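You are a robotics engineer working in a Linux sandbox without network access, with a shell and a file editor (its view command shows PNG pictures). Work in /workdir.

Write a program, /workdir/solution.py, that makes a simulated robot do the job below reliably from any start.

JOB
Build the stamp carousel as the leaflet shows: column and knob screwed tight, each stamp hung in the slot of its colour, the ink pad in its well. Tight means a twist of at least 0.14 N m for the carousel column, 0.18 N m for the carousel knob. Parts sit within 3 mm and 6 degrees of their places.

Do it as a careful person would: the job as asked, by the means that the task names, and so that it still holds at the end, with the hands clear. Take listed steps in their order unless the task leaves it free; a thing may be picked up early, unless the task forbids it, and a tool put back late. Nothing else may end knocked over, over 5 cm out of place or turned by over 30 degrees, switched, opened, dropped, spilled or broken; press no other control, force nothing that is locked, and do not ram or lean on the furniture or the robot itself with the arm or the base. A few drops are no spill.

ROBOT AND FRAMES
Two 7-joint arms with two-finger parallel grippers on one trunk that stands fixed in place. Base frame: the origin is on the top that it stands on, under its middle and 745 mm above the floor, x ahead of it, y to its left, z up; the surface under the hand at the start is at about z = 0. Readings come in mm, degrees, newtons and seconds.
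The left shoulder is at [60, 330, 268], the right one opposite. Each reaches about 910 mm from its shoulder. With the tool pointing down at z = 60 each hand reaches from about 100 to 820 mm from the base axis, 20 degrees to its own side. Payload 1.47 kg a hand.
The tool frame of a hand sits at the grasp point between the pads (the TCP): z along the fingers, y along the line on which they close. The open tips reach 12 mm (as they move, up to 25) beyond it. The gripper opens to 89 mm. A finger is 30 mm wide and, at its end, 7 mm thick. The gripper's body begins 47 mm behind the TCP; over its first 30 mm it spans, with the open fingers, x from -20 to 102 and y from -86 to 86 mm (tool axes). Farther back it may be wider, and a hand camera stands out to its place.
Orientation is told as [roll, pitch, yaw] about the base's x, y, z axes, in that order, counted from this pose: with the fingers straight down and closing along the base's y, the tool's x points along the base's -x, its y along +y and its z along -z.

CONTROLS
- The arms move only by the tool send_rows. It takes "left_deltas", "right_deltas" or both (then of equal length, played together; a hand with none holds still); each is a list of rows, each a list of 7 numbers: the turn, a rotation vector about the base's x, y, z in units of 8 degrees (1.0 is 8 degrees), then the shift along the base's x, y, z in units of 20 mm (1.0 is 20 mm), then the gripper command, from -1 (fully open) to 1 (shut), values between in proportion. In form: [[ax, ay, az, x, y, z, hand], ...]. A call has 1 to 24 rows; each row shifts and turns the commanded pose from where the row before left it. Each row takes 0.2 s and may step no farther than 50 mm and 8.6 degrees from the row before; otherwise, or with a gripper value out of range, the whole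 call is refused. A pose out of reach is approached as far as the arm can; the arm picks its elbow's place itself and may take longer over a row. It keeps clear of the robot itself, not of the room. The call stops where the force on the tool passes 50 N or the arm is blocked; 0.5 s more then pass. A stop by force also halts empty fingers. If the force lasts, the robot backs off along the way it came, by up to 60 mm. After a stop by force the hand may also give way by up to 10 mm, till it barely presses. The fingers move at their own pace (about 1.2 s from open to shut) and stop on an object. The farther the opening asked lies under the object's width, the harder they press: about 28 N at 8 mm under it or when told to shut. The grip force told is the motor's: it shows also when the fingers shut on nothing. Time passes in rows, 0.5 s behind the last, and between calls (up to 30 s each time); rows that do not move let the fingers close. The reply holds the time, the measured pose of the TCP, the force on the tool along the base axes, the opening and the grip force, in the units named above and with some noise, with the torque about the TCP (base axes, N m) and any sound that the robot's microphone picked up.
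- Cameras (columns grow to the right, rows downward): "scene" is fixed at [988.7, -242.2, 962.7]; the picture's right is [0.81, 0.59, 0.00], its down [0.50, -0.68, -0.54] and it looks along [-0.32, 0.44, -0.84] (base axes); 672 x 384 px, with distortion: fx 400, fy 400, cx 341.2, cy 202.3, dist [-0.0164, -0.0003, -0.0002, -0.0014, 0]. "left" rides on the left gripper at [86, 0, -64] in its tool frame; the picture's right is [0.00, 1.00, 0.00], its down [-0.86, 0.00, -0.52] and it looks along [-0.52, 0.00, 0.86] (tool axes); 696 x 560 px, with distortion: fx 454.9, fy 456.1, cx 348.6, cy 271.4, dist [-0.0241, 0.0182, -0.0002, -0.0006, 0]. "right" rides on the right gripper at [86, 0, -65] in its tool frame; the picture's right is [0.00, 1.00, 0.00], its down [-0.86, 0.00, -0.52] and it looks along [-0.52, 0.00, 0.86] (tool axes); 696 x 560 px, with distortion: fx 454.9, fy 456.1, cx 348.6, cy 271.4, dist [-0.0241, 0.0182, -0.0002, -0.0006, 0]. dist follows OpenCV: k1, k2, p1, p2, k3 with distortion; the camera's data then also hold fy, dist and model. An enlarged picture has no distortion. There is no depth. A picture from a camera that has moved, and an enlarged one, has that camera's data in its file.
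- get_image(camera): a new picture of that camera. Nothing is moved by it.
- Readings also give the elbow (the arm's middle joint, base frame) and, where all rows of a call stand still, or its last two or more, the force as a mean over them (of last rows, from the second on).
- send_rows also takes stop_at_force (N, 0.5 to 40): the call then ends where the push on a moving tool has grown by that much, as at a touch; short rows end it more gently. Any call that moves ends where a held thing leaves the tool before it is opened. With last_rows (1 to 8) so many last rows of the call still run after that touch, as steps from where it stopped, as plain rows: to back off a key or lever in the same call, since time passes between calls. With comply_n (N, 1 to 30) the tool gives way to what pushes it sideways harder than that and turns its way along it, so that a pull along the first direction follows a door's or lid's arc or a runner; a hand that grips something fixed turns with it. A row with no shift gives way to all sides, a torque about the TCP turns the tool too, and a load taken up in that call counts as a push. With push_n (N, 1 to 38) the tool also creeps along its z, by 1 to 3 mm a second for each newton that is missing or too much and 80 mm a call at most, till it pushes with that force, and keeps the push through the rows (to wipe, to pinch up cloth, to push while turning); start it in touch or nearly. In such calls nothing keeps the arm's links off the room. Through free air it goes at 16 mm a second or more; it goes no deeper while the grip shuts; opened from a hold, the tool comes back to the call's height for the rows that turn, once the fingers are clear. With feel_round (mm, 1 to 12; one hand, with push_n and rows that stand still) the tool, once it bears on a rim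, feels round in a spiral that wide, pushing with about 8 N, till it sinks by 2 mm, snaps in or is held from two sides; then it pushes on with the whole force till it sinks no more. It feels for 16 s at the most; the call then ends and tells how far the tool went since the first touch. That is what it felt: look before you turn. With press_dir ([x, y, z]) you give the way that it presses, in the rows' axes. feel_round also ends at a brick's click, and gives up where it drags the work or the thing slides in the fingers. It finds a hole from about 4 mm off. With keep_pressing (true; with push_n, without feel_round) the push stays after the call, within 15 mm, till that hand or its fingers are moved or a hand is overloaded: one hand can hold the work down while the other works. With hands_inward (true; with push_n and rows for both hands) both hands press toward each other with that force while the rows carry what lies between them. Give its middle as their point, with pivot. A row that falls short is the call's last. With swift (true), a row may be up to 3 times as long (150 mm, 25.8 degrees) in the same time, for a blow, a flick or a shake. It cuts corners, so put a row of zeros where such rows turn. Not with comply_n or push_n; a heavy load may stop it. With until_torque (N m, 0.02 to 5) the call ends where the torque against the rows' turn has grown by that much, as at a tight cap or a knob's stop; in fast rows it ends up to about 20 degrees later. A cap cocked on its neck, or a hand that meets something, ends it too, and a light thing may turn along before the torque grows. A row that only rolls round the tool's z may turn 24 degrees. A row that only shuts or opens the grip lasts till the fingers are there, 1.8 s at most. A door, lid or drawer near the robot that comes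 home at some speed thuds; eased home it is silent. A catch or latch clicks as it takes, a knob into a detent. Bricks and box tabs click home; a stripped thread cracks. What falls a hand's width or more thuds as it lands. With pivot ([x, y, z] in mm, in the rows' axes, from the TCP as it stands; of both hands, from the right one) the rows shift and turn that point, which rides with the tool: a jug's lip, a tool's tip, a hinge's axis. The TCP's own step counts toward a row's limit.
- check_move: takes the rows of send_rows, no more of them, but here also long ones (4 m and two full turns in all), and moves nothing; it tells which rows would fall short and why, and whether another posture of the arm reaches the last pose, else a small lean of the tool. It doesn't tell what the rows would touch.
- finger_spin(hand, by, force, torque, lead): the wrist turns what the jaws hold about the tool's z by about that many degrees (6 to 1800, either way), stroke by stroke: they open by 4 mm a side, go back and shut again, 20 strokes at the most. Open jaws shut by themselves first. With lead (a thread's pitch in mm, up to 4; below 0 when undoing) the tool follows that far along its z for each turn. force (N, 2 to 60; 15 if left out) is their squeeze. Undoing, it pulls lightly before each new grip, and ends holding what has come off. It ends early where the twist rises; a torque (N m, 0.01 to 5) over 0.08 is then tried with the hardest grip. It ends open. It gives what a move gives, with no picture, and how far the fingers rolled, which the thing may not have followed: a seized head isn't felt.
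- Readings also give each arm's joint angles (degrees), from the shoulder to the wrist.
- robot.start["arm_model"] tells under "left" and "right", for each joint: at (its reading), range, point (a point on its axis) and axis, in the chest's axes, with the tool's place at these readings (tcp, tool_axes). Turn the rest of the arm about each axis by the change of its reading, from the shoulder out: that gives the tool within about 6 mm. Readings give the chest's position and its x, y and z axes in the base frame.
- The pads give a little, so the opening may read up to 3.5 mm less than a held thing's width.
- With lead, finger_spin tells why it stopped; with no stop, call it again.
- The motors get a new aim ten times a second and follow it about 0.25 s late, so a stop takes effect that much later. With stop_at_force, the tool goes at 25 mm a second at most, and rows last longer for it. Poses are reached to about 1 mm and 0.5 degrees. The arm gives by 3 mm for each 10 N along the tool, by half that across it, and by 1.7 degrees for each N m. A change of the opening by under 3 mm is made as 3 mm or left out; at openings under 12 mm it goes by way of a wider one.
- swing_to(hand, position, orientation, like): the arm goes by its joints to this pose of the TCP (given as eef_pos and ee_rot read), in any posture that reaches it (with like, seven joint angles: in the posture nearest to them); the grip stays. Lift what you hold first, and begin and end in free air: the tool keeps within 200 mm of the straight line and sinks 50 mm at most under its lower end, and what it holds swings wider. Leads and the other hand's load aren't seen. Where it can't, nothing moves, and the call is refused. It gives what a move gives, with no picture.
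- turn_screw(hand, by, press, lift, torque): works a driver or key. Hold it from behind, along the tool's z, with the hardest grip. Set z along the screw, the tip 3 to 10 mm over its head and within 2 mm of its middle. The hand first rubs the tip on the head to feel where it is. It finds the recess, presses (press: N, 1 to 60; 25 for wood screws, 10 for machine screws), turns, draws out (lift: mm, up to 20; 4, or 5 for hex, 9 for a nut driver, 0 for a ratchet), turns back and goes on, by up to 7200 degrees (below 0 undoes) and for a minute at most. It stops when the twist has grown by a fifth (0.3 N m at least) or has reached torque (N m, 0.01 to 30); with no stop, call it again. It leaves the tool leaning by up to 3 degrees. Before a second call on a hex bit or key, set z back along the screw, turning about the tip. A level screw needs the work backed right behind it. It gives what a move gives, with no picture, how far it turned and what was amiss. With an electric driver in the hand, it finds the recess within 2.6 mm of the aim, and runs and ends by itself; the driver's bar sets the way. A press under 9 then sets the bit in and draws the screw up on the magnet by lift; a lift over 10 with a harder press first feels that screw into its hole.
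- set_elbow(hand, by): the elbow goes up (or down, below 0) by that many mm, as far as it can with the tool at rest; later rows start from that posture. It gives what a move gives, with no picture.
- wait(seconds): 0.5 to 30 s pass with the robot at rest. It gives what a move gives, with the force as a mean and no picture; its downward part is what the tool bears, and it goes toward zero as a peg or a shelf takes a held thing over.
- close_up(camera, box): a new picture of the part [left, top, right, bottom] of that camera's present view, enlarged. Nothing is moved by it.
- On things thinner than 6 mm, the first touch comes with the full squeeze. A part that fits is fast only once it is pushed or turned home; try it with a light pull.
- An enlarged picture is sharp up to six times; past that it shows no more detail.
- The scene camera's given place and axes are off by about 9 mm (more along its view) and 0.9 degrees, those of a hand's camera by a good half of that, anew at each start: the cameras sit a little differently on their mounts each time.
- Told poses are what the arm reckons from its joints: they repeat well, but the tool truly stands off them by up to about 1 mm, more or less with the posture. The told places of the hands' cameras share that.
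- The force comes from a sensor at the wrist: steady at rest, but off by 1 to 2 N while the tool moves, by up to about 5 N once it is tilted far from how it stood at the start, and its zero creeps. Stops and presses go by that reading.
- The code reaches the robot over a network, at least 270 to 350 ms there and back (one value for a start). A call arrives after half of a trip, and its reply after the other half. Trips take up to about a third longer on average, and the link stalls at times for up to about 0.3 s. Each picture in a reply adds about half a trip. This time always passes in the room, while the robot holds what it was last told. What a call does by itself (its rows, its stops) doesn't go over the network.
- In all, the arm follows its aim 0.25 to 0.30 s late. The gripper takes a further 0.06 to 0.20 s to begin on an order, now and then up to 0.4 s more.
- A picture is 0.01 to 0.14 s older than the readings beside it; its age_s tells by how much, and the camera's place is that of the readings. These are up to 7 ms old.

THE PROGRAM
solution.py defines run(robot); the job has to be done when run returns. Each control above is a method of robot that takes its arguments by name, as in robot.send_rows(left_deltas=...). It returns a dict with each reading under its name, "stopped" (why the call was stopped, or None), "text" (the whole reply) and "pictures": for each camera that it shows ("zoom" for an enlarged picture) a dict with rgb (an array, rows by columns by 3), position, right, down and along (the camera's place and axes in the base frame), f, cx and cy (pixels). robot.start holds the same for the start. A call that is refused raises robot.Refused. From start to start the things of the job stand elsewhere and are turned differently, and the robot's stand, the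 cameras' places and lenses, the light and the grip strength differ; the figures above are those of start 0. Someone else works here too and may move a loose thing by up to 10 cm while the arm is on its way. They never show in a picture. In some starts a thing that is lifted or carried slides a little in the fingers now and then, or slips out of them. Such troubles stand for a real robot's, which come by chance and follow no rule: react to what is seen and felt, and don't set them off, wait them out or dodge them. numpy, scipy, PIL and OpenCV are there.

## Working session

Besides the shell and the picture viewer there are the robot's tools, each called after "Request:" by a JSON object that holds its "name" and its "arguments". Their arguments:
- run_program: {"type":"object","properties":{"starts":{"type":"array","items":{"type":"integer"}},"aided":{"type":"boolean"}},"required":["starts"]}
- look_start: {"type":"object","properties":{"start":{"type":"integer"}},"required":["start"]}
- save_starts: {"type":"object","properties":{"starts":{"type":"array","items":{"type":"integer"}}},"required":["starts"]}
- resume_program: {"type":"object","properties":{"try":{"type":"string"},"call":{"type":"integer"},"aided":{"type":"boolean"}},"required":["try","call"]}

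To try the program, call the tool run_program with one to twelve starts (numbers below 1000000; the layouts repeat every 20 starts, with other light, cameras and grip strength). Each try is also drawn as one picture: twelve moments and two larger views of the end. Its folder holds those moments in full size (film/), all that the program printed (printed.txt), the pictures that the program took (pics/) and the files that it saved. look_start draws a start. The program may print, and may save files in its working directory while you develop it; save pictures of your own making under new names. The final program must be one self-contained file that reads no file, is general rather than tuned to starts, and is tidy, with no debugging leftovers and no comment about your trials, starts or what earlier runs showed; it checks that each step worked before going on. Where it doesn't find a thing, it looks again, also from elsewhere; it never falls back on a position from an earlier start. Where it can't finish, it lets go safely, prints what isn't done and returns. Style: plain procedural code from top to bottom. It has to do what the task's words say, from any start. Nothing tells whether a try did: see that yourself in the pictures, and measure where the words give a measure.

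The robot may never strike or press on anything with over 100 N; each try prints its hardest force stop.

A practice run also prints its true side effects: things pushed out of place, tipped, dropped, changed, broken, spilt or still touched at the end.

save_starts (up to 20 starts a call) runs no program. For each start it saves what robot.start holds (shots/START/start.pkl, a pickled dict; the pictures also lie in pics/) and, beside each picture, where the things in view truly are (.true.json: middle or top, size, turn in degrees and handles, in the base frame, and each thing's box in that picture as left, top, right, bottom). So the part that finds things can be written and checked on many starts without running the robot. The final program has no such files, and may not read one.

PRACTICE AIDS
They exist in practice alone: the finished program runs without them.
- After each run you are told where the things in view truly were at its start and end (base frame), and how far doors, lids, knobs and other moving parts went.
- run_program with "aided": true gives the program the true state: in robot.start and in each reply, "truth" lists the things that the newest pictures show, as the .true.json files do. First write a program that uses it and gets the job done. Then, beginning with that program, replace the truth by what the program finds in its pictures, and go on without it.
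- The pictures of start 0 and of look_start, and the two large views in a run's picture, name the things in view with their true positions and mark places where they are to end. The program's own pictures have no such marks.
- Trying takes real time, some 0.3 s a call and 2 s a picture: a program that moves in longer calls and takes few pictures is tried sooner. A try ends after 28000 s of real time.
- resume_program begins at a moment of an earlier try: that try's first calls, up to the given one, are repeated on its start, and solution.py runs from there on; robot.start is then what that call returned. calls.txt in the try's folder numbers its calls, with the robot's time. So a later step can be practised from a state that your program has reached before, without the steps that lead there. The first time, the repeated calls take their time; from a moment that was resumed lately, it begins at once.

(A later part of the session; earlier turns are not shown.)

```bash
cd /workdir && cat dev/p1.py dev/p2.py
```

```text
"""Builds the stamp carousel as its leaflet shows.

The left hand assembles; the right hand passes it the parts that lie beyond its reach.
Every part is found by matching a model of its shape to the hand cameras' pictures, is
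measured again in the fingers, and is checked in its place before the next step begins.
Lengths are in mm, angles in degrees, and poses in the robot's base frame.
"""
import functools

import cv2
import numpy as np
from scipy.spatial.transform import Rotation

# ---------------------------------------------------------------- the parts

# Round parts as stacked tubes (from height, to height, inner radius, outer radius).
TUBES = {
    "column": [(0, 49.6, 0, 10.8), (49.6, 102.6, 0, 5.8), (102.6, 118.6, 0, 2.8)],
    "ring": [(0, 8, 6.3, 15)],
    "wheel": [(6, 28, 6.3, 12)],
    "sleeve": [(0, 16, 6.3, 10)],
    "dish": [(0, 14, 25.8, 28.9), (0, 4, 3.35, 25.8)],
    "knob": [(0, 20, 3, 6.6), (20, 31.2, 0, 13.7)],
    "stamp": [(0, 3, 0, 13), (3, 13.3, 0, 13.9), (13.3, 38, 0, 4.5), (38, 58.6, 0, 11)],
}
COLOURS = ["yellow", "green", "teal", "blue", "purple", "pink", "red", "orange"]  # round the wheel
BASE_HALF, BASE_TOP = np.array([130.0, 85.0]), 18.0
STUD, STUD_TOP = np.array([-45.0, 0.0]), 32.0
WELL, WELL_HALF = np.array([85.0, -20.0]), np.array([26.1, 39.1])
PAD_HALF, LABEL_HALF, PAD_TOP = np.array([25.5, 38.5]), np.array([18.0, 30.0]), 20.0
WHEEL_RADIUS, PLATE_TOP, HANG_RADIUS = 75.0, 6.0, 58.0
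BOARD_TOP = 8.0
LEAFLET_HALF, LEAFLET_DEPTH, LEAFLET_TOP = 210.0, 193.0, (-150.0, 260.0)  # it stands as a wedge

# ---------------------------------------------------------------- the robot

UP = np.array([0.0, 0.0, 1.0])
TOOL_DOWN = np.diag([-1.0, 1.0, -1.0])
FULL_OPENING = 89.0
SHOULDER = {"left": np.array([60.0, 330.0, 268.0]), "right": np.array([60.0, -330.0, 268.0])}
ROLL_SIGN = {"left": 1.0, "right": -1.0}
UPPER_ARM, FOREARM, WRIST_OFFSET, WRIST_TO_TCP = 297.7, 351.2, 76.0, 246.5

state = {}  # the robot, its newest readings, the cameras' corrections and the jaws' commands
things = {}  # name -> what is known of that thing: kind, pos, rot


class Trouble(Exception):
    """A step did not go as meant; it is looked at again and repeated."""


# ---------------------------------------------------------------- geometry

def unit(v):
    return v / (np.linalg.norm(v, axis=-1, keepdims=True) + 1e-12)


def flat(v):
    return np.array([v[0], v[1], 0.0])


def turn(vector):
    return cv2.Rodrigues(np.radians(np.array(vector, float)))[0]


def turn_vector(rot):
    return Rotation.from_matrix(rot).as_rotvec(degrees=True)


def heading(angle):
    return np.array([np.cos(np.radians(angle)), np.sin(np.radians(angle)), 0.0])


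def bearing(v):
    return np.degrees(np.arctan2(v[1], v[0]))


def wrap(angle):
    return (angle + 180.0) % 360.0 - 180.0


def angle_between(a, b):
    return np.degrees(np.arctan2(np.linalg.norm(np.cross(a, b)), a @ b))


def swing(a, b):
    """The rotation vector of the shortest turn from direction a to direction b."""
    axis = np.cross(a, b)
    if np.linalg.norm(axis) < 1e-9:
        axis = np.cross(a, [0.6, 0.8, 0.0])
    return unit(axis) * angle_between(a, b)


def tool_rot(yaw, lean=(0.0, 0.0, 0.0)):
    return turn(lean) @ turn(UP * yaw) @ TOOL_DOWN


def yaw_and_lean(rot):
    lean = swing(-UP, rot[:, 2])
    return bearing((turn(lean).T @ rot @ TOOL_DOWN)[:, 0]), lean


def new_thing(name, pos, rot):
    return {"name": name, "kind": name.split()[-1], "pos": np.array(pos, float), "rot": np.array(rot, float)}


def on_axis(thing, height):
    return thing["pos"] + thing["rot"][:, 2] * height


def moved(thing, by=(0.0, 0.0, 0.0), turned=(0.0, 0.0, 0.0), about=0.0):
    return dict(thing, pos=about + turn(turned) @ (thing["pos"] - about) + by, rot=turn(turned) @ thing["rot"])


def relative(thing, pos, rot):
    """The thing as seen from a frame, such as the tool's."""
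    return dict(thing, pos=rot.T @ (thing["pos"] - pos), rot=rot.T @ thing["rot"])


def in_room(thing, pos, rot):
    return dict(thing, pos=pos + rot @ thing["pos"], rot=rot @ thing["rot"])


def tilt_of(thing):
    return angle_between(thing["rot"][:, 2], UP)


def tip_length(opening):
    """How far the fingertips stand beyond the TCP at this opening."""
    return 25.0 - 13.0 * (max(opening - 15.0, 0.0) / 74.0) ** 2.5


def rectangle(middle, half):
    return middle + half * np.array([[-1, -1], [1, -1], [1, 1], [-1, 1]])


def prism(corners, low, high):
    return np.array([[x, y, z] for z in (low, high) for x, y in corners], float)


@functools.cache
def pieces(kind):
    """The corners of the convex pieces that make up a thing, in its own frame."""
    circle = np.array([heading(angle)[:2] for angle in range(0, 360, 15)])
    if kind == "base":
        return [prism(rectangle(0, BASE_HALF), 0, BASE_TOP), prism(STUD + 4 * circle, BASE_TOP, STUD_TOP)]
    if kind == "pad":
        return [prism(rectangle(0, PAD_HALF), 0, PAD_TOP)]
    if kind == "leaflet":
        profile = np.vstack([np.linspace(corner, LEAFLET_TOP, 30) for corner in ((0, 0), (-LEAFLET_DEPTH, 0))])
        return [np.array([[x, y, z] for x, z in profile for y in np.linspace(-LEAFLET_HALF, LEAFLET_HALF, 36)])]
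    plate = [prism(WHEEL_RADIUS * circle, 0, PLATE_TOP)] if kind == "wheel" else []
    return plate + [prism(outer * circle, low, high) for low, high, _, outer in TUBES[kind]]


def corners_of(thing):
    return thing["pos"] + np.vstack(pieces(thing["kind"])) @ thing["rot"].T


def middle_of(thing):
    corners = corners_of(thing)
    return (corners.min(0) + corners.max(0)) / 2


def lowest(thing):
    return corners_of(thing)[:, 2].min()


def hand_boxes(opening):
    """The hand as boxes in the tool frame, fingers first: their middles and half sizes."""
    tip, face = tip_length(opening), opening / 2
    finger = [(-15.5, 15.5, face, face + 7, tip - 9, tip), (-15.5, 15.5, face, face + 14, -49, tip - 9),
              (-13, 13, face, face + 30, -60, tip - 40), (-8, 8, face, face + 51, -85, tip - 55)]
    bounds = finger + [(x0, x1, -y1, -y0, z0, z1) for x0, x1, y0, y1, z0, z1 in finger]
    bounds += [(-22, 28, -52, 52, -80, -47), (-57, 40, -53, 53, -180, -80),
               (20, 109, -15, 15, -130, -66), (-48, 48, -48, 48, -292, -180)]
    bounds = np.array(bounds, float).reshape(-1, 3, 2)
    return bounds.mean(2), np.ptp(bounds, axis=2) / 2


def posture(hand, pos, rot):
    """Estimates the arm's posture at this pose, elbow up; None if it is out of reach."""
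    along = rot[:, 2]
    out = unit(flat(pos - SHOULDER[hand]))
    for _ in range(5):
        out = unit(out - (out @ along) * along)
        wrist = pos - WRIST_TO_TCP * along - WRIST_OFFSET * out
        line = wrist - SHOULDER[hand]
        span = np.clip(np.linalg.norm(line), 150.0, UPPER_ARM + FOREARM - 0.1)
        rise = np.arcsin(unit(line)[2]) + np.arccos(
            (UPPER_ARM ** 2 + span ** 2 - FOREARM ** 2) / (2 * UPPER_ARM * span))
        ahead = unit(flat(line))
        elbow = SHOULDER[hand] + UPPER_ARM * (np.cos(rise) * ahead + np.sin(rise) * UP)
        out = forearm = turn(np.cross(UP, ahead) * 12.75) @ unit(wrist - elbow)
    if span > UPPER_ARM + FOREARM - 14.0:
        return None
    return {"elbow": elbow, "wrist": wrist, "bearing": bearing(ahead),
            "stoop": 79.8 - np.degrees(rise), "bend": angle_between(forearm, along),
            "roll": np.degrees(np.arctan2(forearm @ rot[:, 1], forearm @ rot[:, 0]))}


# ---------------------------------------------------------------- moving

def order(name, **arguments):
    try:
        reply = getattr(state["robot"], name)(**arguments)
    except state["robot"].Refused as refusal:
        raise Trouble(f"the robot refused: {refusal}") from None
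    if "left_eef_pos" in reply:
        state["readings"] = reply
    return reply


def reading(hand, name):
    return np.array(state["readings"][f"{hand}_{name}"], float)


def tool_pose(hand):
    rot = Rotation.from_euler("xyz", reading(hand, "ee_rot"), degrees=True).as_matrix()
    return reading(hand, "eef_pos"), rot @ TOOL_DOWN


def send(hand, steps, **options):
    """Plays (turn, shift) steps, and returns the last reply; a stop ends them."""
    grip = float(np.clip(1.0 - 2.0 * state["jaws"][hand] / FULL_OPENING, -1.0, 1.0))
    rows = [[*(np.array(t) / 8.0).tolist(), *(np.array(s) / 20.0).tolist(), grip] for t, s in steps]
    for first in range(0, len(rows), 24):
        reply = order("send_rows", **{f"{hand}_deltas": rows[first:first + 24]}, **options)
        if reply["stopped"]:
            break
    return reply


def stand_still(hand, rows, **options):
    return send(hand, [(np.zeros(3), np.zeros(3))] * rows, **options)


def shift(hand, vector, step=20.0, **options):
    count = max(1, int(np.ceil(np.linalg.norm(vector) / step)))
    return send(hand, [(np.zeros(3), np.array(vector) / count)] * count, **options)


def follow(hand, poses):
    """Takes the tool through these poses, one a row."""
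    track = [tool_pose(hand), *poses]
    reply = send(hand, [(turn_vector(rot @ last_rot.T), pos - last)
                        for (last, last_rot), (pos, rot) in zip(track, track[1:])])
    (here, here_rot), (pos, rot) = tool_pose(hand), poses[-1]
    if len(poses) > 6: note("  at", hand, pos, yaw_and_lean(rot), "err", here - pos, "j", reading(hand, "joint angles"), "est", [(posture(hand, pos, rot) or {}).get(k) for k in ("stoop", "bend", "roll")])  #DBG
    if reply["stopped"]:
        raise Trouble(reply["stopped"])
    if np.linalg.norm(here - pos) > 6.0 or np.linalg.norm(turn_vector(here_rot @ rot.T)) > 3.0:
        raise Trouble(f"the {hand} arm fell short")


def move(hand, pos, rot, step=20.0):
    """Goes straight to a pose nearby."""
    start, start_rot = tool_pose(hand)
    sweep = turn_vector(rot @ start_rot.T)
    count = 1 + int(max(np.linalg.norm(pos - start) / step, np.linalg.norm(sweep) / 6.0))
    follow(hand, [(start + share * (pos - start), turn(share * sweep) @ start_rot)
                  for share in np.linspace(0, 1, count + 1)[1:]])


def turn_about(hand, point, angle):
    """Turns the tool about the plumb line through a point."""
    pos, rot = tool_pose(hand)
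    turns = [turn(UP * part) for part in np.linspace(0, angle, 2 + int(abs(angle) / 4.0))[1:]]
    follow(hand, [(point + part @ (pos - point), part @ rot) for part in turns] + 2 * [
        (point + turns[-1] @ (pos - point), turns[-1] @ rot)])


def feel_along(hand, vector, force=4.0, step=2.5, enough=0.0):
    """Moves by a vector until the tool touches something; returns how far it stopped short.

    A touch counts if it comes twice at the same place, or no more than enough before the end.
    """
    goal, way, left = tool_pose(hand)[0] + vector, unit(vector), np.linalg.norm(vector)
    for attempt in range(5):
        stopped = shift(hand, way * left, step, stop_at_force=force)["stopped"]
        before, left = left, (goal - tool_pose(hand)[0]) @ way
        if not stopped:
            return 0.0
        if left < max(enough, 0.5) or (attempt and before - left < 1.5):
            break
    return max(left, 0.1)


def set_jaws(hand, opening):
    """Asks for this opening, and returns the one that the fingers came to."""
    state["jaws"][hand] = opening
    stand_still(hand, 1)
    return float(reading(hand, "opening"))


def raise_elbow(hand):
    """A high elbow keeps the upper arm off the leaflet and the wrist within its range."""
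    if abs(reading(hand, "joint angles")[2]) > 14.0:
        order("set_elbow", hand=hand, by=120)


# ---------------------------------------------------------------- pictures

CAMERA_ON_TOOL = np.array([86.0, 0.0, -64.0])
WOOD = np.array([150.0, 120.0, 80.0])  # pictures are balanced so that the table shows this colour


def make_view(hand, picture):
    """A picture without distortion, with what is needed to project into it."""
    lens = np.array([[picture["f"], 0.0, picture["cx"]],
                     [0.0, picture.get("fy", picture["f"]), picture["cy"]], [0.0, 0.0, 1.0]])
    rgb = picture["rgb"].astype(np.float32)
    if picture.get("dist") is not None:
        maps = cv2.initUndistortRectifyMap(lens, np.array(picture["dist"], float), None, lens,
                                           rgb.shape[1::-1], cv2.CV_32FC1)
        rgb = cv2.remap(rgb, *maps, cv2.INTER_LINEAR, borderMode=cv2.BORDER_REPLICATE)
        state["lens"] = lens, rgb.shape[1::-1]
    if hand not in state["gain"]:
        state["gain"][hand] = white_balance(rgb)
    return {"hand": hand, "rgb": rgb * state["gain"][hand], "lens": lens,
            "place": np.array(picture["position"], float),
            "axes": np.array([picture["right"], picture["down"], picture["along"]], float),
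            "tool": tool_pose(hand), "opening": float(reading(hand, "opening"))}


def white_balance(rgb):
    """The gains that give the wood, which fills most of the picture, its usual colour."""
    pixels = cv2.blur(rgb[:rgb.shape[0] * 3 // 5], (5, 5))[::4, ::4].reshape(-1, 3) + 1.0
    pixels = pixels[pixels.sum(1) > np.percentile(pixels.sum(1), 55)]
    return (WOOD / np.median(pixels, axis=0)).astype(np.float32)


def camera_of(view):
    """The camera's place and axes, corrected for how it sits on its mount."""
    mount = state["mount"][view["hand"]]
    return view["place"] + mount[:3] @ view["axes"], turn(mount[3:]).T @ view["axes"]


def project(view, points):
    place, axes = camera_of(view)
    seen = (points - place) @ axes.T @ view["lens"].T
    return seen[..., :2] / np.maximum(seen[..., 2:], 1.0)


def sight_line(view, pixel):
    place, axes = camera_of(view)
    return place, unit(np.linalg.solve(view["lens"], [*pixel, 1.0]) @ axes)


def point_at_height(view, pixel, height):
    place, direction = sight_line(view, pixel)
    return place + direction * (height - place[2]) / min(direction[2], -0.05)


def pixel_size(view, point):
    place, axes = camera_of(view)
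    return max((point - place) @ axes[2], 20.0) / view["lens"][0, 0]


def in_picture(view, pixels, margin=3.0):
    return ((pixels >= margin) & (pixels < np.array(view["rgb"].shape[1::-1]) - 1 - margin)).all(-1)


def look(hand, point=None, half=None):
    """Takes a picture with the hand's camera, enlarged round a point if one is given."""
    if point is not None:
        pos, rot = tool_pose(hand)
        lens, size = state["lens"]
        now = {"hand": hand, "lens": lens, "place": pos + rot @ CAMERA_ON_TOOL,
               "axes": np.array([[0, 1, 0], [-0.8556, 0, -0.5176], [-0.5176, 0, 0.8556]]) @ rot.T}
        radius = np.clip(half / pixel_size(now, point), 47.0, None)
        if radius < 0.45 * size[1]:
            middle = np.clip(project(now, point), radius, np.array(size) - radius)
            box = [int(v) for v in (*(middle - radius), *(middle + radius))]
            return make_view(hand, order("close_up", camera=hand, box=box)["pictures"]["zoom"])
    return make_view(hand, order("get_image", camera=hand)["pictures"][hand])


# ---------------------------------------------------------------- the parts' edges

def polygon_edges(corners, height, spacing, eye=None):
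    """Points and directions along a level polygon; with an eye, only on its sides that face away."""
    points, directions = [np.zeros((0, 3))], [np.zeros((0, 3))]
    for a, b in zip(corners, np.roll(corners, -1, axis=0)):
        side = flat(b - a)
        if eye is None or np.cross(side, flat(eye[:2] - a))[2] > 0:
            count = max(2, int(np.linalg.norm(side) / spacing))
            points.append([*a, height] + np.linspace(0, 1, count + 2)[1:-1, None] * side)
            directions.append(np.tile(unit(side), (count, 1)))
    return np.vstack(points), np.vstack(directions)


def tube_edges(tubes, eye, spacing):
    """Points and directions along the rims and the side outlines of stacked tubes."""
    points, directions = [], []
    rims = {(z, r) for low, high, inner, outer in tubes for z in (low, high) for r in (inner, outer)}
    for height, radius in sorted(rims):
        if radius > 0:
            angles = np.linspace(0, 2 * np.pi, max(16, int(6.3 * radius / spacing)), endpoint=False)
            x, y = np.cos(angles), np.sin(angles)
            points.append(np.array([radius * x, radius * y, np.full(len(x), height)]).T)
            directions.append(np.array([-y, x, 0 * x]).T)
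    steep = np.hypot(*eye[:2]) / np.linalg.norm(eye)
    for low, high, _, radius in tubes:
        heights = np.linspace(low, high, max(2, int(steep * (high - low) / spacing)) + 2)[1:-1]
        spread = np.degrees(np.arccos(min(radius / (np.hypot(*eye[:2]) + 1e-6), 1.0)))
        for side in (-spread, spread):
            points.append(radius * heading(bearing(eye) + side) + heights[:, None] * UP)
            directions.append(np.tile(UP, (len(heights), 1)))
    return np.vstack(points), np.vstack(directions)


def wheel_patch(slot):
    corners = np.array([[19.8, -6.7], [44.4, -15.3], [44.4, 15.3], [19.8, 6.7]])
    return corners @ turn(UP * 45.0 * slot)[:2, :2].T


def hidden_by(thing, points, eye):
    """Which points a part hides from the eye."""
    start = (points - thing["pos"]) @ thing["rot"]
    ray = unit(eye - points) @ thing["rot"]
    hidden = np.zeros(len(points), bool)
    reach = np.r_[np.arange(0.5, 6.0, 0.7), np.arange(6.0, 60.0, 2.0), np.arange(60.0, 170.0, 4.0)]
    x, y, height = start.T[..., None] + ray.T[..., None] * reach
    radius = np.sqrt(x * x + y * y)
    if thing["kind"] == "pad":
        return ((np.abs(x) < PAD_HALF[0]) & (np.abs(y) < PAD_HALF[1]) & (height > 0) & (height < PAD_TOP - 1.0)).any(1)
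    plate = [(0, PLATE_TOP, 6.3, WHEEL_RADIUS)] if thing["kind"] == "wheel" else []
    for low, high, inner, outer in TUBES.get(thing["kind"], []) + plate:
        hidden |= ((height > low + 0.03) & (height < high - 0.03)
                   & (radius >= inner * 1.003) & (radius < outer - 0.03)).any(1)
    return hidden


def hidden_by_fingers(view, points):
    pos, rot = view["tool"]
    ends = (points - pos) @ rot
    rays = CAMERA_ON_TOOL - ends
    shares = np.clip((np.linspace(-16.5, 16.5, 8) - ends[:, :1]) / np.maximum(rays[:, :1], 1.0), 0.0, 1.0)
    samples = ends[:, None] + rays[:, None] * shares[..., None]
    return ((np.abs(samples[..., 0]) < 17.0) & (samples[..., 2] < tip_length(view["opening"]) + 1.5)
            & (np.abs(np.abs(samples[..., 1]) - view["opening"] / 2 - 20.0) < 20.0)).any(1)


def visible_edges(thing, view, spacing, blockers=()):
    """Points on the thing's edges that the view should show, and their directions, in its frame."""
    place = camera_of(view)[0]
    eye = (place - thing["pos"]) @ thing["rot"]
    if thing["kind"] == "base":
        edges = [polygon_edges(rectangle(0, BASE_HALF), BASE_TOP, 4 * spacing, eye),
                 polygon_edges(rectangle(WELL, WELL_HALF), BASE_TOP, 4 * spacing)]
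    elif thing["kind"] == "pad":
        edges = [polygon_edges(rectangle(0, LABEL_HALF), PAD_TOP, 2 * spacing),
                 polygon_edges(rectangle(0, PAD_HALF), PAD_TOP - 1.0, 2 * spacing, eye)]
    elif thing["kind"] == "leaflet":
        corner, slope = np.array([0.0, LEAFLET_HALF, 0.0]), np.insert(LEAFLET_TOP, 1, 0.0)
        edges = [(np.linspace(start, start + side, 40), np.tile(unit(side), (40, 1)))
                 for start, side in ((-corner, 2 * corner), (-corner, slope), (corner, slope))]
    else:
        edges = [tube_edges(TUBES[thing["kind"]], eye, spacing)]
    if thing["kind"] == "wheel":
        edges += [polygon_edges(wheel_patch(slot), PLATE_TOP, 3 * spacing) for slot in range(8)]
    own_points, directions = (np.vstack(part) for part in zip(*edges))
    points = thing["pos"] + own_points @ thing["rot"].T
    hidden = hidden_by_fingers(view, points) | ~in_picture(view, project(view, points))
    for blocker in (thing, *blockers):
        hidden |= hidden_by(blocker, points, place)
    return own_points[~hidden], directions[~hidden]


def edge_normals(view, points, directions):
    pixels = project(view, points)
    along = unit(project(view, points + 0.1 * directions) - pixels)
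    return pixels, along[:, ::-1] * [-1.0, 1.0]


# ---------------------------------------------------------------- fitting a model to pictures

def nearest_edges(view, pixels, normals, reach):
    """How far along its normal each pixel has an edge (pixels), and how clear that is (0 to 1)."""
    step = 0.5 if reach <= 5 else 1.0 if reach <= 14 else 2.0
    if step not in view:
        view[step] = cv2.GaussianBlur(view["rgb"], (0, 0), 0.4 + step)
    offsets = step * np.arange(-int(reach / step) - 3, int(reach / step) + 4)
    profile = 0.0
    for side in (-3 * step, 0.0, 3 * step):
        grid = (pixels + side * normals[:, ::-1] * [1, -1])[:, None] + offsets[:, None] * normals[:, None]
        profile = profile + cv2.remap(view[step], grid.astype(np.float32), None, cv2.INTER_LINEAR,
                                      borderMode=cv2.BORDER_REPLICATE) / 3.0
    slope = np.linalg.norm(profile[:, 4:] - profile[:, :-4], axis=2)
    slope /= 0.5 + profile[:, 2:-2].mean(2) / 200.0
    offsets = offsets[2:-2]
    left, middle, right = slope[:, :-2], slope[:, 1:-1], slope[:, 2:]
    merit = np.sqrt(middle) * ((middle >= left) & (middle > right))
    best = np.argmax(merit * np.exp(-(offsets[1:-1] / reach) ** 2), axis=1)
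    a, b, c, merit = (v[np.arange(len(best)), best] for v in (left, middle, right, merit))
    fine = np.clip(0.5 * (a - c) / np.minimum(a - 2 * b + c, -1e-6), -0.5, 0.5)
    return offsets[1:-1][best] + fine * step, np.clip((merit ** 2 - 4.0) / 12.0, 0.0, 1.0)


def edge_pulls(thing, view, edges, reach):
    """For each edge point: how the poses of thing and camera move it, its miss, weight and match."""
    size = pixel_size(view, thing["pos"])
    levers, directions = (part @ thing["rot"].T for part in edges)
    pixels, normals = edge_normals(view, thing["pos"] + levers, directions)
    span = max(reach / size, 1.5)
    miss, clear = nearest_edges(view, pixels, normals, span)
    place, axes = camera_of(view)
    seen = (thing["pos"] + levers - place) @ axes.T
    pull = np.column_stack([normals, -(normals * seen[:, :2]).sum(1) / seen[:, 2]]) * view["lens"][0, 0] / seen[:, 2:]
    return (np.hstack([pull @ axes, np.radians(np.cross(levers, pull @ axes))]),
            -np.hstack([pull, np.radians(np.cross(seen, pull))]), miss,
            clear / (1.0 + (miss / (0.4 * span)) ** 2) / (1.0 + 0.3 * span) ** 2,
            (clear > 0.2) & (np.abs(miss) < max(1.0, 0.5 / size)))


def fit(thing, views, reaches, pos_spread, rot_spread, frame=np.eye(3), blockers=(), calibrate=None):
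    """Moves the model onto the edges in the views; returns it with the share of edges that match.

    The edges are sought ever nearer (reaches, mm). The spreads tell how far the thing may lie
    from the given pose, along the axes of frame. With calibrate, that hand's camera is fitted too.
    """
    first = thing
    prior = np.r_[np.ones(3) * pos_spread, np.ones(3) * rot_spread, 6.0, 6.0, 12.0, 0.7, 0.7, 0.7] ** -2
    for reach in reaches:
        outlines = [(view, visible_edges(thing, view, 1.3, blockers)) for view in views]
        outlines = [(view, edges) for view, edges in outlines if len(edges[0]) >= 5]
        if not outlines:
            return thing, 0.0
        for _ in range(4):
            by_thing, by_camera, misses, weights, matched = map(np.concatenate, zip(
                *(edge_pulls(thing, view, edges, reach) for view, edges in outlines)))
            rows = np.hstack([by_thing[:, :3] @ frame, by_thing[:, 3:] @ frame, by_camera * bool(calibrate)])
            away = np.concatenate([(thing["pos"] - first["pos"]) @ frame,
                                   turn_vector(thing["rot"] @ first["rot"].T) @ frame,
                                   state["mount"].get(calibrate, np.zeros(6))])
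            change = np.linalg.solve(rows.T * weights @ rows + np.diag(prior), rows.T * weights @ misses - prior * away)
            thing = moved(thing, frame @ change[:3], frame @ change[3:6], about=thing["pos"])
            if calibrate:
                state["mount"][calibrate] = state["mount"][calibrate] + change[6:]
            if np.abs(change).max() < 0.05 * reach:
                break
    return thing, float(matched.mean())
```

```bash
cd /workdir && cat dev/p3.py dev/p4.py
```

```text
# ---------------------------------------------------------------- colours

# Hue from, hue to, least and greatest saturation, least and greatest brightness.
SHADES = {
    "red": (-10, 11, 0.58, 1, 50, 999), "orange": (12, 31, 0.72, 1, 70, 999),
    "yellow": (37, 58, 0.72, 1, 70, 999), "green": (100, 150, 0.42, 1, 35, 999),
    "teal": (158, 198, 0.47, 1, 35, 999), "blue": (206, 240, 0.47, 1, 35, 999),
    "purple": (252, 298, 0.38, 1, 35, 999), "pink": (318, 356, 0.28, 0.7, 75, 999),
    "brass": (20, 54, 0.7, 1, 45, 999), "steel": (0, 360, 0, 0.26, 70, 999),
    "wood": (16, 42, 0.3, 0.85, 40, 999), "slate": (70, 250, 0, 0.45, 12, 85),
    "cream": (22, 52, 0.12, 0.5, 55, 999), "paper": (0, 360, 0, 0.32, 90, 999),
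}
BRASS = ("ring", "sleeve", "knob")
# What a thing is first seen by: a shade, where that is on it, and its least and greatest length.
MARKS = {
    "base": [("slate", (0, 0, BASE_TOP), 235, 330)],
    "column": [("steel", (0, 0, 110), 4, 45), ("steel", (0, 0, 49.6), 8, 30)],
    "ring": [("brass", (0, 0, 4), 22, 48)],
    "wheel": [("teal", (0, 33, PLATE_TOP), 18, 45), ("pink", (-23, -23, PLATE_TOP), 18, 45)],
    "sleeve": [("brass", (0, 0, 8), 15, 45)],
    "dish": [("hole", (0, 0, 4), 3, 11)],
    "knob": [("brass", (0, 0, 23), 20, 65)],
    "stamp": [(None, (0, 0, 49), 15, 50)],
    "pad": [("blue", (0, 0, PAD_TOP), 45, 95)],
}
# How things rest, as (tilt, height of what they rest on): as laid out, and after a fall.
USUAL_RESTS = {"base": [(0, 0)], "ring": [(0, 6), (0, 17)], "dish": [(0, 0), (0, 8)]}
OTHER_RESTS = {"dish": [(11, 0), (0, 18), (180, 4)], "column": [(92, 8)], "sleeve": [(90, 8), (0, 18)],
               "knob": [(180, 4), (180, 18), (78, 8), (0, 18)], "stamp": [(94, 6), (47, 2), (0, 18), (180, 8)]}
CLUTTER_TOP = 32.0  # the height allowed for at the edge of whatever else stands on the table
GRID = np.moveaxis(np.mgrid[220.0:830.0:2.0, -400.0:880.0:2.0], 0, -1)  # the table within reach


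def shade_mask(view, shade):
    if "hsv" not in view:
        view["hsv"] = cv2.cvtColor(cv2.GaussianBlur(view["rgb"], (0, 0), 0.8), cv2.COLOR_RGB2HSV)
    if shade == "hole":
        value = view["hsv"][..., 2]
        return (value < 0.72 * cv2.morphologyEx(value, cv2.MORPH_CLOSE, np.ones((19, 19)))).astype(np.uint8)
    if shade not in view:
        first, last, dull, vivid, dark, bright = SHADES[shade]
        hue, saturation, value = cv2.split(view["hsv"])
        view[shade] = (((hue - first) % 360 <= last - first) & (saturation >= dull) & (saturation <= vivid)
                       & (value >= dark) & (value <= bright)).astype(np.uint8)
    return view[shade]


def painted_parts(thing):
    """The thing's parts of a sure shade, as (shade, convex pieces)."""
    kind = thing["kind"]
    if kind == "base":
        return [("slate", [prism(rectangle(0, BASE_HALF), 0, BASE_TOP)])]
    if kind == "pad":
        return [("blue", [prism(rectangle(0, LABEL_HALF), PAD_TOP, PAD_TOP)])]
    if kind == "wheel":
        return [(colour, [prism(wheel_patch(slot), PLATE_TOP, PLATE_TOP)]) for slot, colour in enumerate(COLOURS)]
    if kind == "stamp":
        return [(thing["name"].split()[0], pieces(kind)[-1:])]
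    return [] if kind == "column" else [("brass" if kind in BRASS else "cream", pieces(kind))]


def silhouette(view, thing, convex_pieces):
    mask = np.zeros(view["rgb"].shape[:2], np.uint8)
    place, axes = camera_of(view)
    for corners in convex_pieces:
        corners = thing["pos"] + corners @ thing["rot"].T
        corners = corners[(corners - place) @ axes[2] > 15.0]
        if len(corners):
            cv2.fillConvexPoly(mask, cv2.convexHull((project(view, corners) * 4).astype(np.int32)), 1, shift=2)
    return mask


def grown(mask, pixels):
    return cv2.dilate(mask, np.ones((2 * int(pixels) + 1,) * 2, np.uint8))


def colour_match(thing, view):
    """How well the thing's painted parts fill patches of their shade (1 at best)."""
    scores = []
    for shade, convex_pieces in painted_parts(thing):
        inside = silhouette(view, thing, convex_pieces)
        left, top, width, height = cv2.boundingRect(inside)
        rim = int(4.0 / pixel_size(view, thing["pos"])) + 1
        box = np.s_[max(top - rim, 0):top + height + rim, max(left - rim, 0):left + width + rim]
        inside, seen = inside[box], shade_mask(view, shade)[box]
        scores.append((inside & seen).sum() / (1.0 + (inside | (seen & grown(inside, rim))).sum()))
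    return float(np.mean(scores)) if scores else 0.75


# ---------------------------------------------------------------- finding things

def from_above(view, image, height):
    """The image as it falls on the table's grid at this height."""
    pixels = project(view, np.dstack([GRID, np.full(GRID.shape[:2], height)]))
    return cv2.remap(image, pixels.astype(np.float32), None, cv2.INTER_LINEAR)


def covered(view, names):
    """The pixels that the fingers and the named things take up."""
    pos, rot = view["tool"]
    mask = silhouette(view, {"pos": pos, "rot": rot},
                      [prism(rectangle(middle[:2], half[:2]), middle[2] - half[2], middle[2] + half[2])
                       for middle, half in zip(*hand_boxes(view["opening"]))][:8])
    for name in names:
        mask |= silhouette(view, things[name], pieces(things[name]["kind"]))
    return grown(mask, 3)


def sightings(view, shade, shortest, longest, height, taken):
    """Patches of a shade and length outside the taken pixels, as (pixel, bearing of the long side)."""
    mask = cv2.morphologyEx(shade_mask(view, shade) & (1 - taken), cv2.MORPH_CLOSE, np.ones((3, 3)))
    mask = cv2.morphologyEx(mask, cv2.MORPH_OPEN, np.ones((3, 3) if longest < 200 else (9, 9)))
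    found = []
    for contour in cv2.findContours(mask, cv2.RETR_EXTERNAL, cv2.CHAIN_APPROX_SIMPLE)[0]:
        outline = np.array([point_at_height(view, p[0], height)[:2] for p in cv2.convexHull(contour)])
        middle, sides, angle = cv2.minAreaRect(outline.astype(np.float32))
        if shortest <= max(sides) <= longest and min(sides) > 0.4 * shortest:
            found.append((project(view, np.array([*middle, height])), angle + 90.0 * (sides[1] > sides[0])))
    return found


def guesses(name, view, rests, taken):
    """For each patch in the view, the poses at rest in which the thing would explain it."""
    kind = name.split()[-1]
    for shade, mark, shortest, longest in MARKS[kind]:
        for pixel, angle in sightings(view, shade or name.split()[0], shortest, longest, mark[2], taken):
            group = []
            for tilt, ground in rests:
                yaws = ({"base": [angle, angle + 180], "pad": [angle + 90]}.get(kind, [0])
                        if tilt % 180 == 0 and kind != "wheel" else range(0, 360, 15))
                for yaw in yaws:
                    rot = turn(UP * yaw) @ turn([0, tilt, 0])
                    height = ground - lowest(new_thing(name, np.zeros(3), rot)) + (rot @ mark)[2]
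                    group.append(new_thing(name, point_at_height(view, pixel, height) - rot @ mark, rot))
            spot = point_at_height(view, pixel, 15.0)
            if group and (GRID[0, 0] < spot[:2]).all() and (spot[:2] < GRID[-1, -1]).all():
                yield group


def shows(view, thing):
    """Whether the view holds the whole thing, with little in front of it."""
    if not in_picture(view, project(view, corners_of(thing))).all():
        return False
    inside = silhouette(view, thing, pieces(thing["kind"]))
    return (inside & covered(view, others_than(thing["name"]))).sum() < 0.3 * inside.sum()


def others_than(name):
    """The things whose places are sure and that may hide this one."""
    return [other for other in things if name != "base" and other not in (name, "base", *state["doubtful"])]


def may_lean(thing):
    return thing["kind"] in ("wheel", "dish", "pad") or 15.0 < tilt_of(thing) < 165.0


def settle(thing, views, reaches, rise=4.0):
    """Fits a thing that rests on the table or a board; returns it with a score (1 at best)."""
    if thing["kind"] == "base":
        thing, match = fit(thing, views, (20, 12, 6, 3, 1.5), (20, 20, 0.01), (0.01, 0.01, 6))
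    else:
        lean = 6.0 if may_lean(thing) else 0.4
        thing, match = fit(thing, views, reaches, (6, 6, rise), (lean, lean, 8))
    return thing, match * (0.25 + np.mean([colour_match(thing, view) for view in views]))


def by_score(result):
    return result[1]


def polish(thing, views, reaches=(3, 1.5), rise=4.0, enough=0.75):
    """Settles the thing again from nearby poses, as long as that gives a better score."""
    best, last = settle(thing, views, reaches, rise), -1.0
    while last + 0.03 < best[1] < enough:
        thing, last = best
        mark = thing["pos"] + thing["rot"] @ MARKS[thing["kind"]][0][1]
        sight = unit(mark - camera_of(views[0])[0])
        starts = [moved(thing, by=sight * rise * step) for step in (-2.2, -1.1, 1.1, 2.2) if rise > 1.0]
        if may_lean(thing):
            starts += [moved(thing, turned=axis * 7.0, about=mark) for axis in (*np.eye(3), *-np.eye(3))]
        best = max([best] + [settle(start, views, reaches, rise) for start in starts], key=by_score)
    return best


def best_pose(name, views, rests):
    """The pose of this thing that the views bear out best, with its score."""
    rough = []
    for view in views:
        for group in guesses(name, view, rests, covered(view, others_than(name))):
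            tints = [colour_match(guess, view) for guess in group]
            group = [settle(guess, [view], (4, 2.5), 0.1) for guess, tint in zip(group, tints)
                     if tint > max(0.3, max(tints) - 0.25)]
            rough += [(*polish(thing, [view], rise=0.1, enough=0.6), view)
                      for thing, score in sorted(group, key=by_score)[-3:] if score > 0.2]
    best = (None, 0.0)
    for thing, score, view in sorted(rough, key=by_score, reverse=True)[:4]:
        if score > best[1] - 0.1:
            near = [view] + sorted((v for v in views if v is not view and shows(v, thing)),
                                   key=lambda v: pixel_size(v, thing["pos"]))[:2]
            thing, score = polish(thing, near, enough=0.9)
            afloat = max(abs(lowest(thing) - BASE_TOP / 2) - BASE_TOP / 2 - 3.0, 0.0)
            refuted = sum(np.linalg.norm(thing["pos"] - pos) < 20.0 for pos in state["refuted"].get(name, []))
            best = max(best, (thing, score - 0.05 * afloat - 0.12 * refuted), key=by_score)
    return best


def accept(thing, score=1.0):
    """Takes a newly found pose as true; what is built on the base goes with the base."""
    note("found", thing, score, against_truth(thing))  #DBG
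    if thing["name"] == "base":
        for name in state["placed"]:
            things[name] = in_room(relative(things[name], things["base"]["pos"], things["base"]["rot"]),
                                   thing["pos"], thing["rot"])
    things[thing["name"]] = thing
    state["doubtful"].discard(thing["name"])


def find(names, views, least=0.4):
    """Finds these things in the views, the clearest first; returns the names of those not found."""
    found = {}
    for name in names:
        found[name] = best_pose(name, views, USUAL_RESTS.get(name, [(0, 4)]))
        if found[name][1] > (0.7 if name in BRASS else max(least, 0.5)):
            accept(*found.pop(name))
    for name in found:
        rests = OTHER_RESTS.get(name.split()[-1], [])
        thing, score = best_pose(name, views, rests)
        found[name] = max(found[name], (thing, score - 0.05), key=by_score)
    while found and max(found.values(), key=by_score)[1] > least:
        name = max(found, key=lambda name: found[name][1])
        accept(*found.pop(name))
        for other, (thing, _) in found.items():
            if thing and np.linalg.norm(middle_of(thing) - middle_of(things[name])) < 20.0:
                rests = USUAL_RESTS.get(other, [(0, 4)]) + OTHER_RESTS.get(thing["kind"], [])
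                found[other] = best_pose(other, views, rests)
    if found: note("not found", list(found.items()))  #DBG
    return list(found)


def find_leaflet(views):
    """Finds the leaflet by its lower edge, where its paper meets the table."""
    seen, paper = 1e-3, 0.0
    for view in views:
        free = 1 - covered(view, things)
        seen = seen + from_above(view, free.astype(np.float32), 0.0)
        paper = paper + from_above(view, (free & shade_mask(view, "paper")).astype(np.float32), 0.0)
    best = (0.3, None)
    for yaw in range(-30, 31, 2):
        ahead, across = np.einsum("ij,ikl->jkl", turn(UP * yaw)[:2, :2], np.mgrid[-130:131:2, -220:221:2])
        kernel = (np.abs(ahead) < 12.0) * (np.abs(across) < LEAFLET_HALF) * -np.sign(ahead)
        answer = cv2.filter2D(paper / seen, -1, kernel / (kernel > 0).sum(), borderType=cv2.BORDER_CONSTANT)
        if answer.max() > best[0]:
            best = (answer.max(), new_thing("leaflet", [*GRID.reshape(-1, 2)[answer.argmax()], 0.0], turn(UP * yaw)))
    if best[1]:
        things["leaflet"], match = fit(best[1], views, (12, 6, 3, 1.5), (5, 15, 0.01), (0.01, 0.01, 2))
        note("leaflet", best, things["leaflet"], match)  #DBG


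# ---------------------------------------------------------------- the table's map

def map_ground(view):
    """Adds to the map where the view shows the table, where that is bare, and where it has a step."""
    free = (1 - covered(view, things)).astype(np.float32)
    level = cv2.GaussianBlur(np.log(view["rgb"].sum(2) + 30.0), (0, 0), 1.3)
    slope = np.hypot(cv2.Sobel(level, -1, 1, 0), cv2.Sobel(level, -1, 0, 1)) / 8.0
    wood = free * shade_mask(view, "wood")
    state["ground"] = state["ground"] + np.dstack([
        from_above(view, free, CLUTTER_TOP - 8.0), from_above(view, wood, CLUTTER_TOP - 8.0),
        from_above(view, wood, BOARD_TOP), from_above(view, wood * np.minimum(slope, 0.03), BOARD_TOP)])


def review(view):
    """Checks that the loose things in the view are where they were, and seeks those that are not."""
    for name, thing in things.items():
        if name not in ("base", "leaflet", *state["placed"]) and shows(view, thing):
            if polish(thing, [view], enough=0.4)[1] < 0.36:
                note("doubt", thing, polish(thing, [view], enough=0.4), against_truth(thing))  #DBG
                state["doubtful"].add(name)
    find(sorted(state["doubtful"] - {"base"}), [view], least=0.5)
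    map_ground(view)


# ---------------------------------------------------------------- room to move

IMPOSSIBLE = 100.0
MARGINS = (2, 5, 9, 15, 30)
CROWDING = np.array([IMPOSSIBLE, 3.0, 1.5, 0.6, 0.2])  # the cost of coming within each margin
MOST_STOOP = {"left": 57.0, "right": 66.0}  # the left upper arm has to pass over the leaflet
PARKED = {"left": np.array([500.0, 480.0, 300.0]), "right": np.array([380.0, -480.0, 300.0])}


def cells(points):
    index = np.clip(np.round((points[:, :2] - GRID[0, 0]) / 2.0), 0, np.array(GRID.shape[:2]) - 1)
    return tuple(index.astype(int).T)


def disc(radius):
    return cv2.getStructuringElement(cv2.MORPH_ELLIPSE, (2 * int(np.ceil(radius / 2.0)) + 1,) * 2)


def tops_of(some_things):
    """How high these things stand over each cell of the grid."""
    tops = np.full(GRID.shape[:2], -50.0, np.float32)
    for thing in some_things:
        for corners in pieces(thing["kind"]):
            corners = thing["pos"] + corners @ thing["rot"].T
            outline = ((corners[:, :2] - GRID[0, 0])[:, ::-1] * 8).astype(np.int32)
            heights, layer = np.ceil(corners[:, 2]), np.full_like(tops, -50.0)
            for below, level in zip(np.unique(heights), np.unique(heights)[1:]):
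                cv2.fillConvexPoly(layer, cv2.convexHull(outline[heights >= below]), float(level), shift=4)
            tops = np.maximum(tops, layer)
    return tops


def obstacles(without=()):
    """The heights of all that stands on the table, grown by each of the margins."""
    seen, bare = np.moveaxis(state["ground"], -1, 0)[:2]
    clutter = cv2.morphologyEx(((seen > 0.9) & (bare < 0.3)).astype(np.uint8), cv2.MORPH_OPEN, disc(4))
    clutter = cv2.morphologyEx(clutter, cv2.MORPH_CLOSE, disc(8))
    tops = np.where(clutter, CLUTTER_TOP + 25.0 * cv2.erode(clutter, disc(40)), -50.0).astype(np.float32)
    tops = np.maximum(tops, tops_of(thing for name, thing in things.items() if name not in without))
    return np.dstack([cv2.dilate(tops, disc(margin)) + margin for margin in MARGINS])


def roughness():
    """How uneven the table looks at each cell: board edges and pegs stand out."""
    wood, slope = np.moveaxis(state["ground"], -1, 0)[2:]
    return cv2.blur(np.where(wood > 0.9, slope / (wood + 1e-6), 0.035).astype(np.float32), (3, 3))


@functools.cache
def hand_points(opening):
    """Points on the fingers, and points just outside the rest of the hand, in the tool frame."""
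    parts = [[], []]
    for index, (middle, half) in enumerate(zip(*hand_boxes(opening))):
        body = index not in (0, 1, 4, 5)
        steps = [np.linspace(-1, 1, 2 + int(2 * size / (11.0 if body else 5.5))) for size in half]
        lattice = np.stack(np.meshgrid(*steps), -1).reshape(-1, 3)
        parts[body].append(middle + lattice[np.abs(lattice).max(1) == 1.0] * (half + 3.0 * body))
    return [np.vstack(part) for part in parts]


def crowding(maps, pos, rot, opening, load=None):
    """How close the hand at this pose, and what it holds, comes to anything."""
    fingers, body = (pos + points @ rot.T for points in hand_points(round(opening)))
    points = np.vstack([fingers, body] + ([corners_of(in_room(load, pos, rot))] if load else []))
    return CROWDING @ (maps[cells(points)] > points[:, 2:]).any(0) + IMPOSSIBLE * (body[:, 2].min() < BOARD_TOP + 4.0)


def strain(hand, pos, rot, maps, most_roll=160.0):
    """How awkward a pose is for the arm."""
    arm = posture(hand, pos, rot)
    if not arm or abs(arm["roll"]) > most_roll or not 18.0 < arm["bend"] < 135.0 or arm["stoop"] > MOST_STOOP[hand]:
        return IMPOSSIBLE
    forearm = np.linspace(arm["wrist"], arm["elbow"], 8)[:5]
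    return (IMPOSSIBLE * (maps[cells(forearm)][:, -1] > forearm[:, 2] - 55.0).any() + (arm["roll"] / 140.0) ** 4
            + 0.25 * max(arm["stoop"] - 47.0, 0.0) + 0.1 * max(35.0 - arm["bend"], 0.0))


def pose_cost(hand, positions, rot, opening, maps, load=None):
    """The strain and crowding at the worst of these positions of the tool."""
    cost = max(strain(hand, pos, rot, maps) for pos in positions)
    return cost if cost >= IMPOSSIBLE else cost + max(crowding(maps, pos, rot, opening, load) for pos in positions)


def route(hand, pos, rot, via):
    """The poses on the way to a pose; between the two via points the tool turns as its wrist allows."""
    start, start_rot = tool_pose(hand)
    (yaw, lean), (end_yaw, end_lean) = yaw_and_lean(start_rot), yaw_and_lean(rot)
    roll = posture(hand, pos, rot)["roll"] - ROLL_SIGN[hand] * reading(hand, "joint angles")[6]
    sweep = roll + wrap(end_yaw - yaw - roll)
    turning = abs(sweep) + np.linalg.norm(end_lean - lean)
    corners = np.column_stack([[start, *via, pos], [0.0, 0.0, 1.0, 1.0]])
    poses = []
    for a, b in zip(corners, corners[1:]):
        count = int(np.ceil(max(np.linalg.norm((b - a)[:3]) / 38.0, (b - a)[3] * turning / 8.0)))
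        for *point, share in [*np.linspace(a, b, count + 1)[1:], b][:2 * count]:
            poses.append((np.array(point), tool_rot(yaw + share * sweep, lean + share * (end_lean - lean))))
    return poses or [(pos, rot)]


def drawn_in(hand, point, height, radius):
    """The point, raised to at least this height and brought within this radius of the shoulder."""
    out = flat(point - SHOULDER[hand])
    return flat(point) - unit(out) * max(np.linalg.norm(out) - radius, 0.0) + UP * max(point[2], height)


def travel(hand, pos, rot):
    """Takes the hand to a pose by the clearest way, with the other hand out of the way."""
    other = "right" if hand == "left" else "left"
    if other in state["at work"]:
        state["at work"].discard(other)
        park(other)
    if not posture(hand, pos, rot):
        raise Trouble(f"the {hand} arm cannot reach there")
    raise_elbow(hand)
    maps, load = obstacles(), state["held"] if state["held"] and state["held"]["hand"] == hand else None
    maps[..., -1] = np.maximum(maps[..., -1], 90.0)
    opening = max(reading(hand, "opening"), state["jaws"][hand])
    ways = {}
    for height in (0.0, 160.0, 210.0, 260.0, 310.0):
        for radius in (900.0, 620.0, 540.0):
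            via = [drawn_in(hand, point, height, radius) for point in (tool_pose(hand)[0], pos)]
            key = tuple(np.round(np.concatenate(via)))
            if key not in ways:
                poses = route(hand, pos, rot, via)
                ways[key] = poses, sum(0.02 + crowding(maps, *pose, opening, load)
                                       + 5.0 * (strain(hand, *pose, maps, 180.0) >= IMPOSSIBLE) for pose in poses)
    poses, cost = min(ways.values(), key=by_score)
    if cost > 4: note("  way", cost, len(poses))  #DBG
    if cost > IMPOSSIBLE + 3.0 * crowding(maps, *tool_pose(hand), opening, load):
        raise Trouble(f"the {hand} arm has no clear way")
    state["at work"].add(hand)
    follow(hand, poses)


def park(hand):
    state["jaws"][hand] = FULL_OPENING
    travel(hand, PARKED[hand], tool_rot(bearing(PARKED[hand] - SHOULDER[hand]) - 180.0))
    state["at work"].discard(hand)
```

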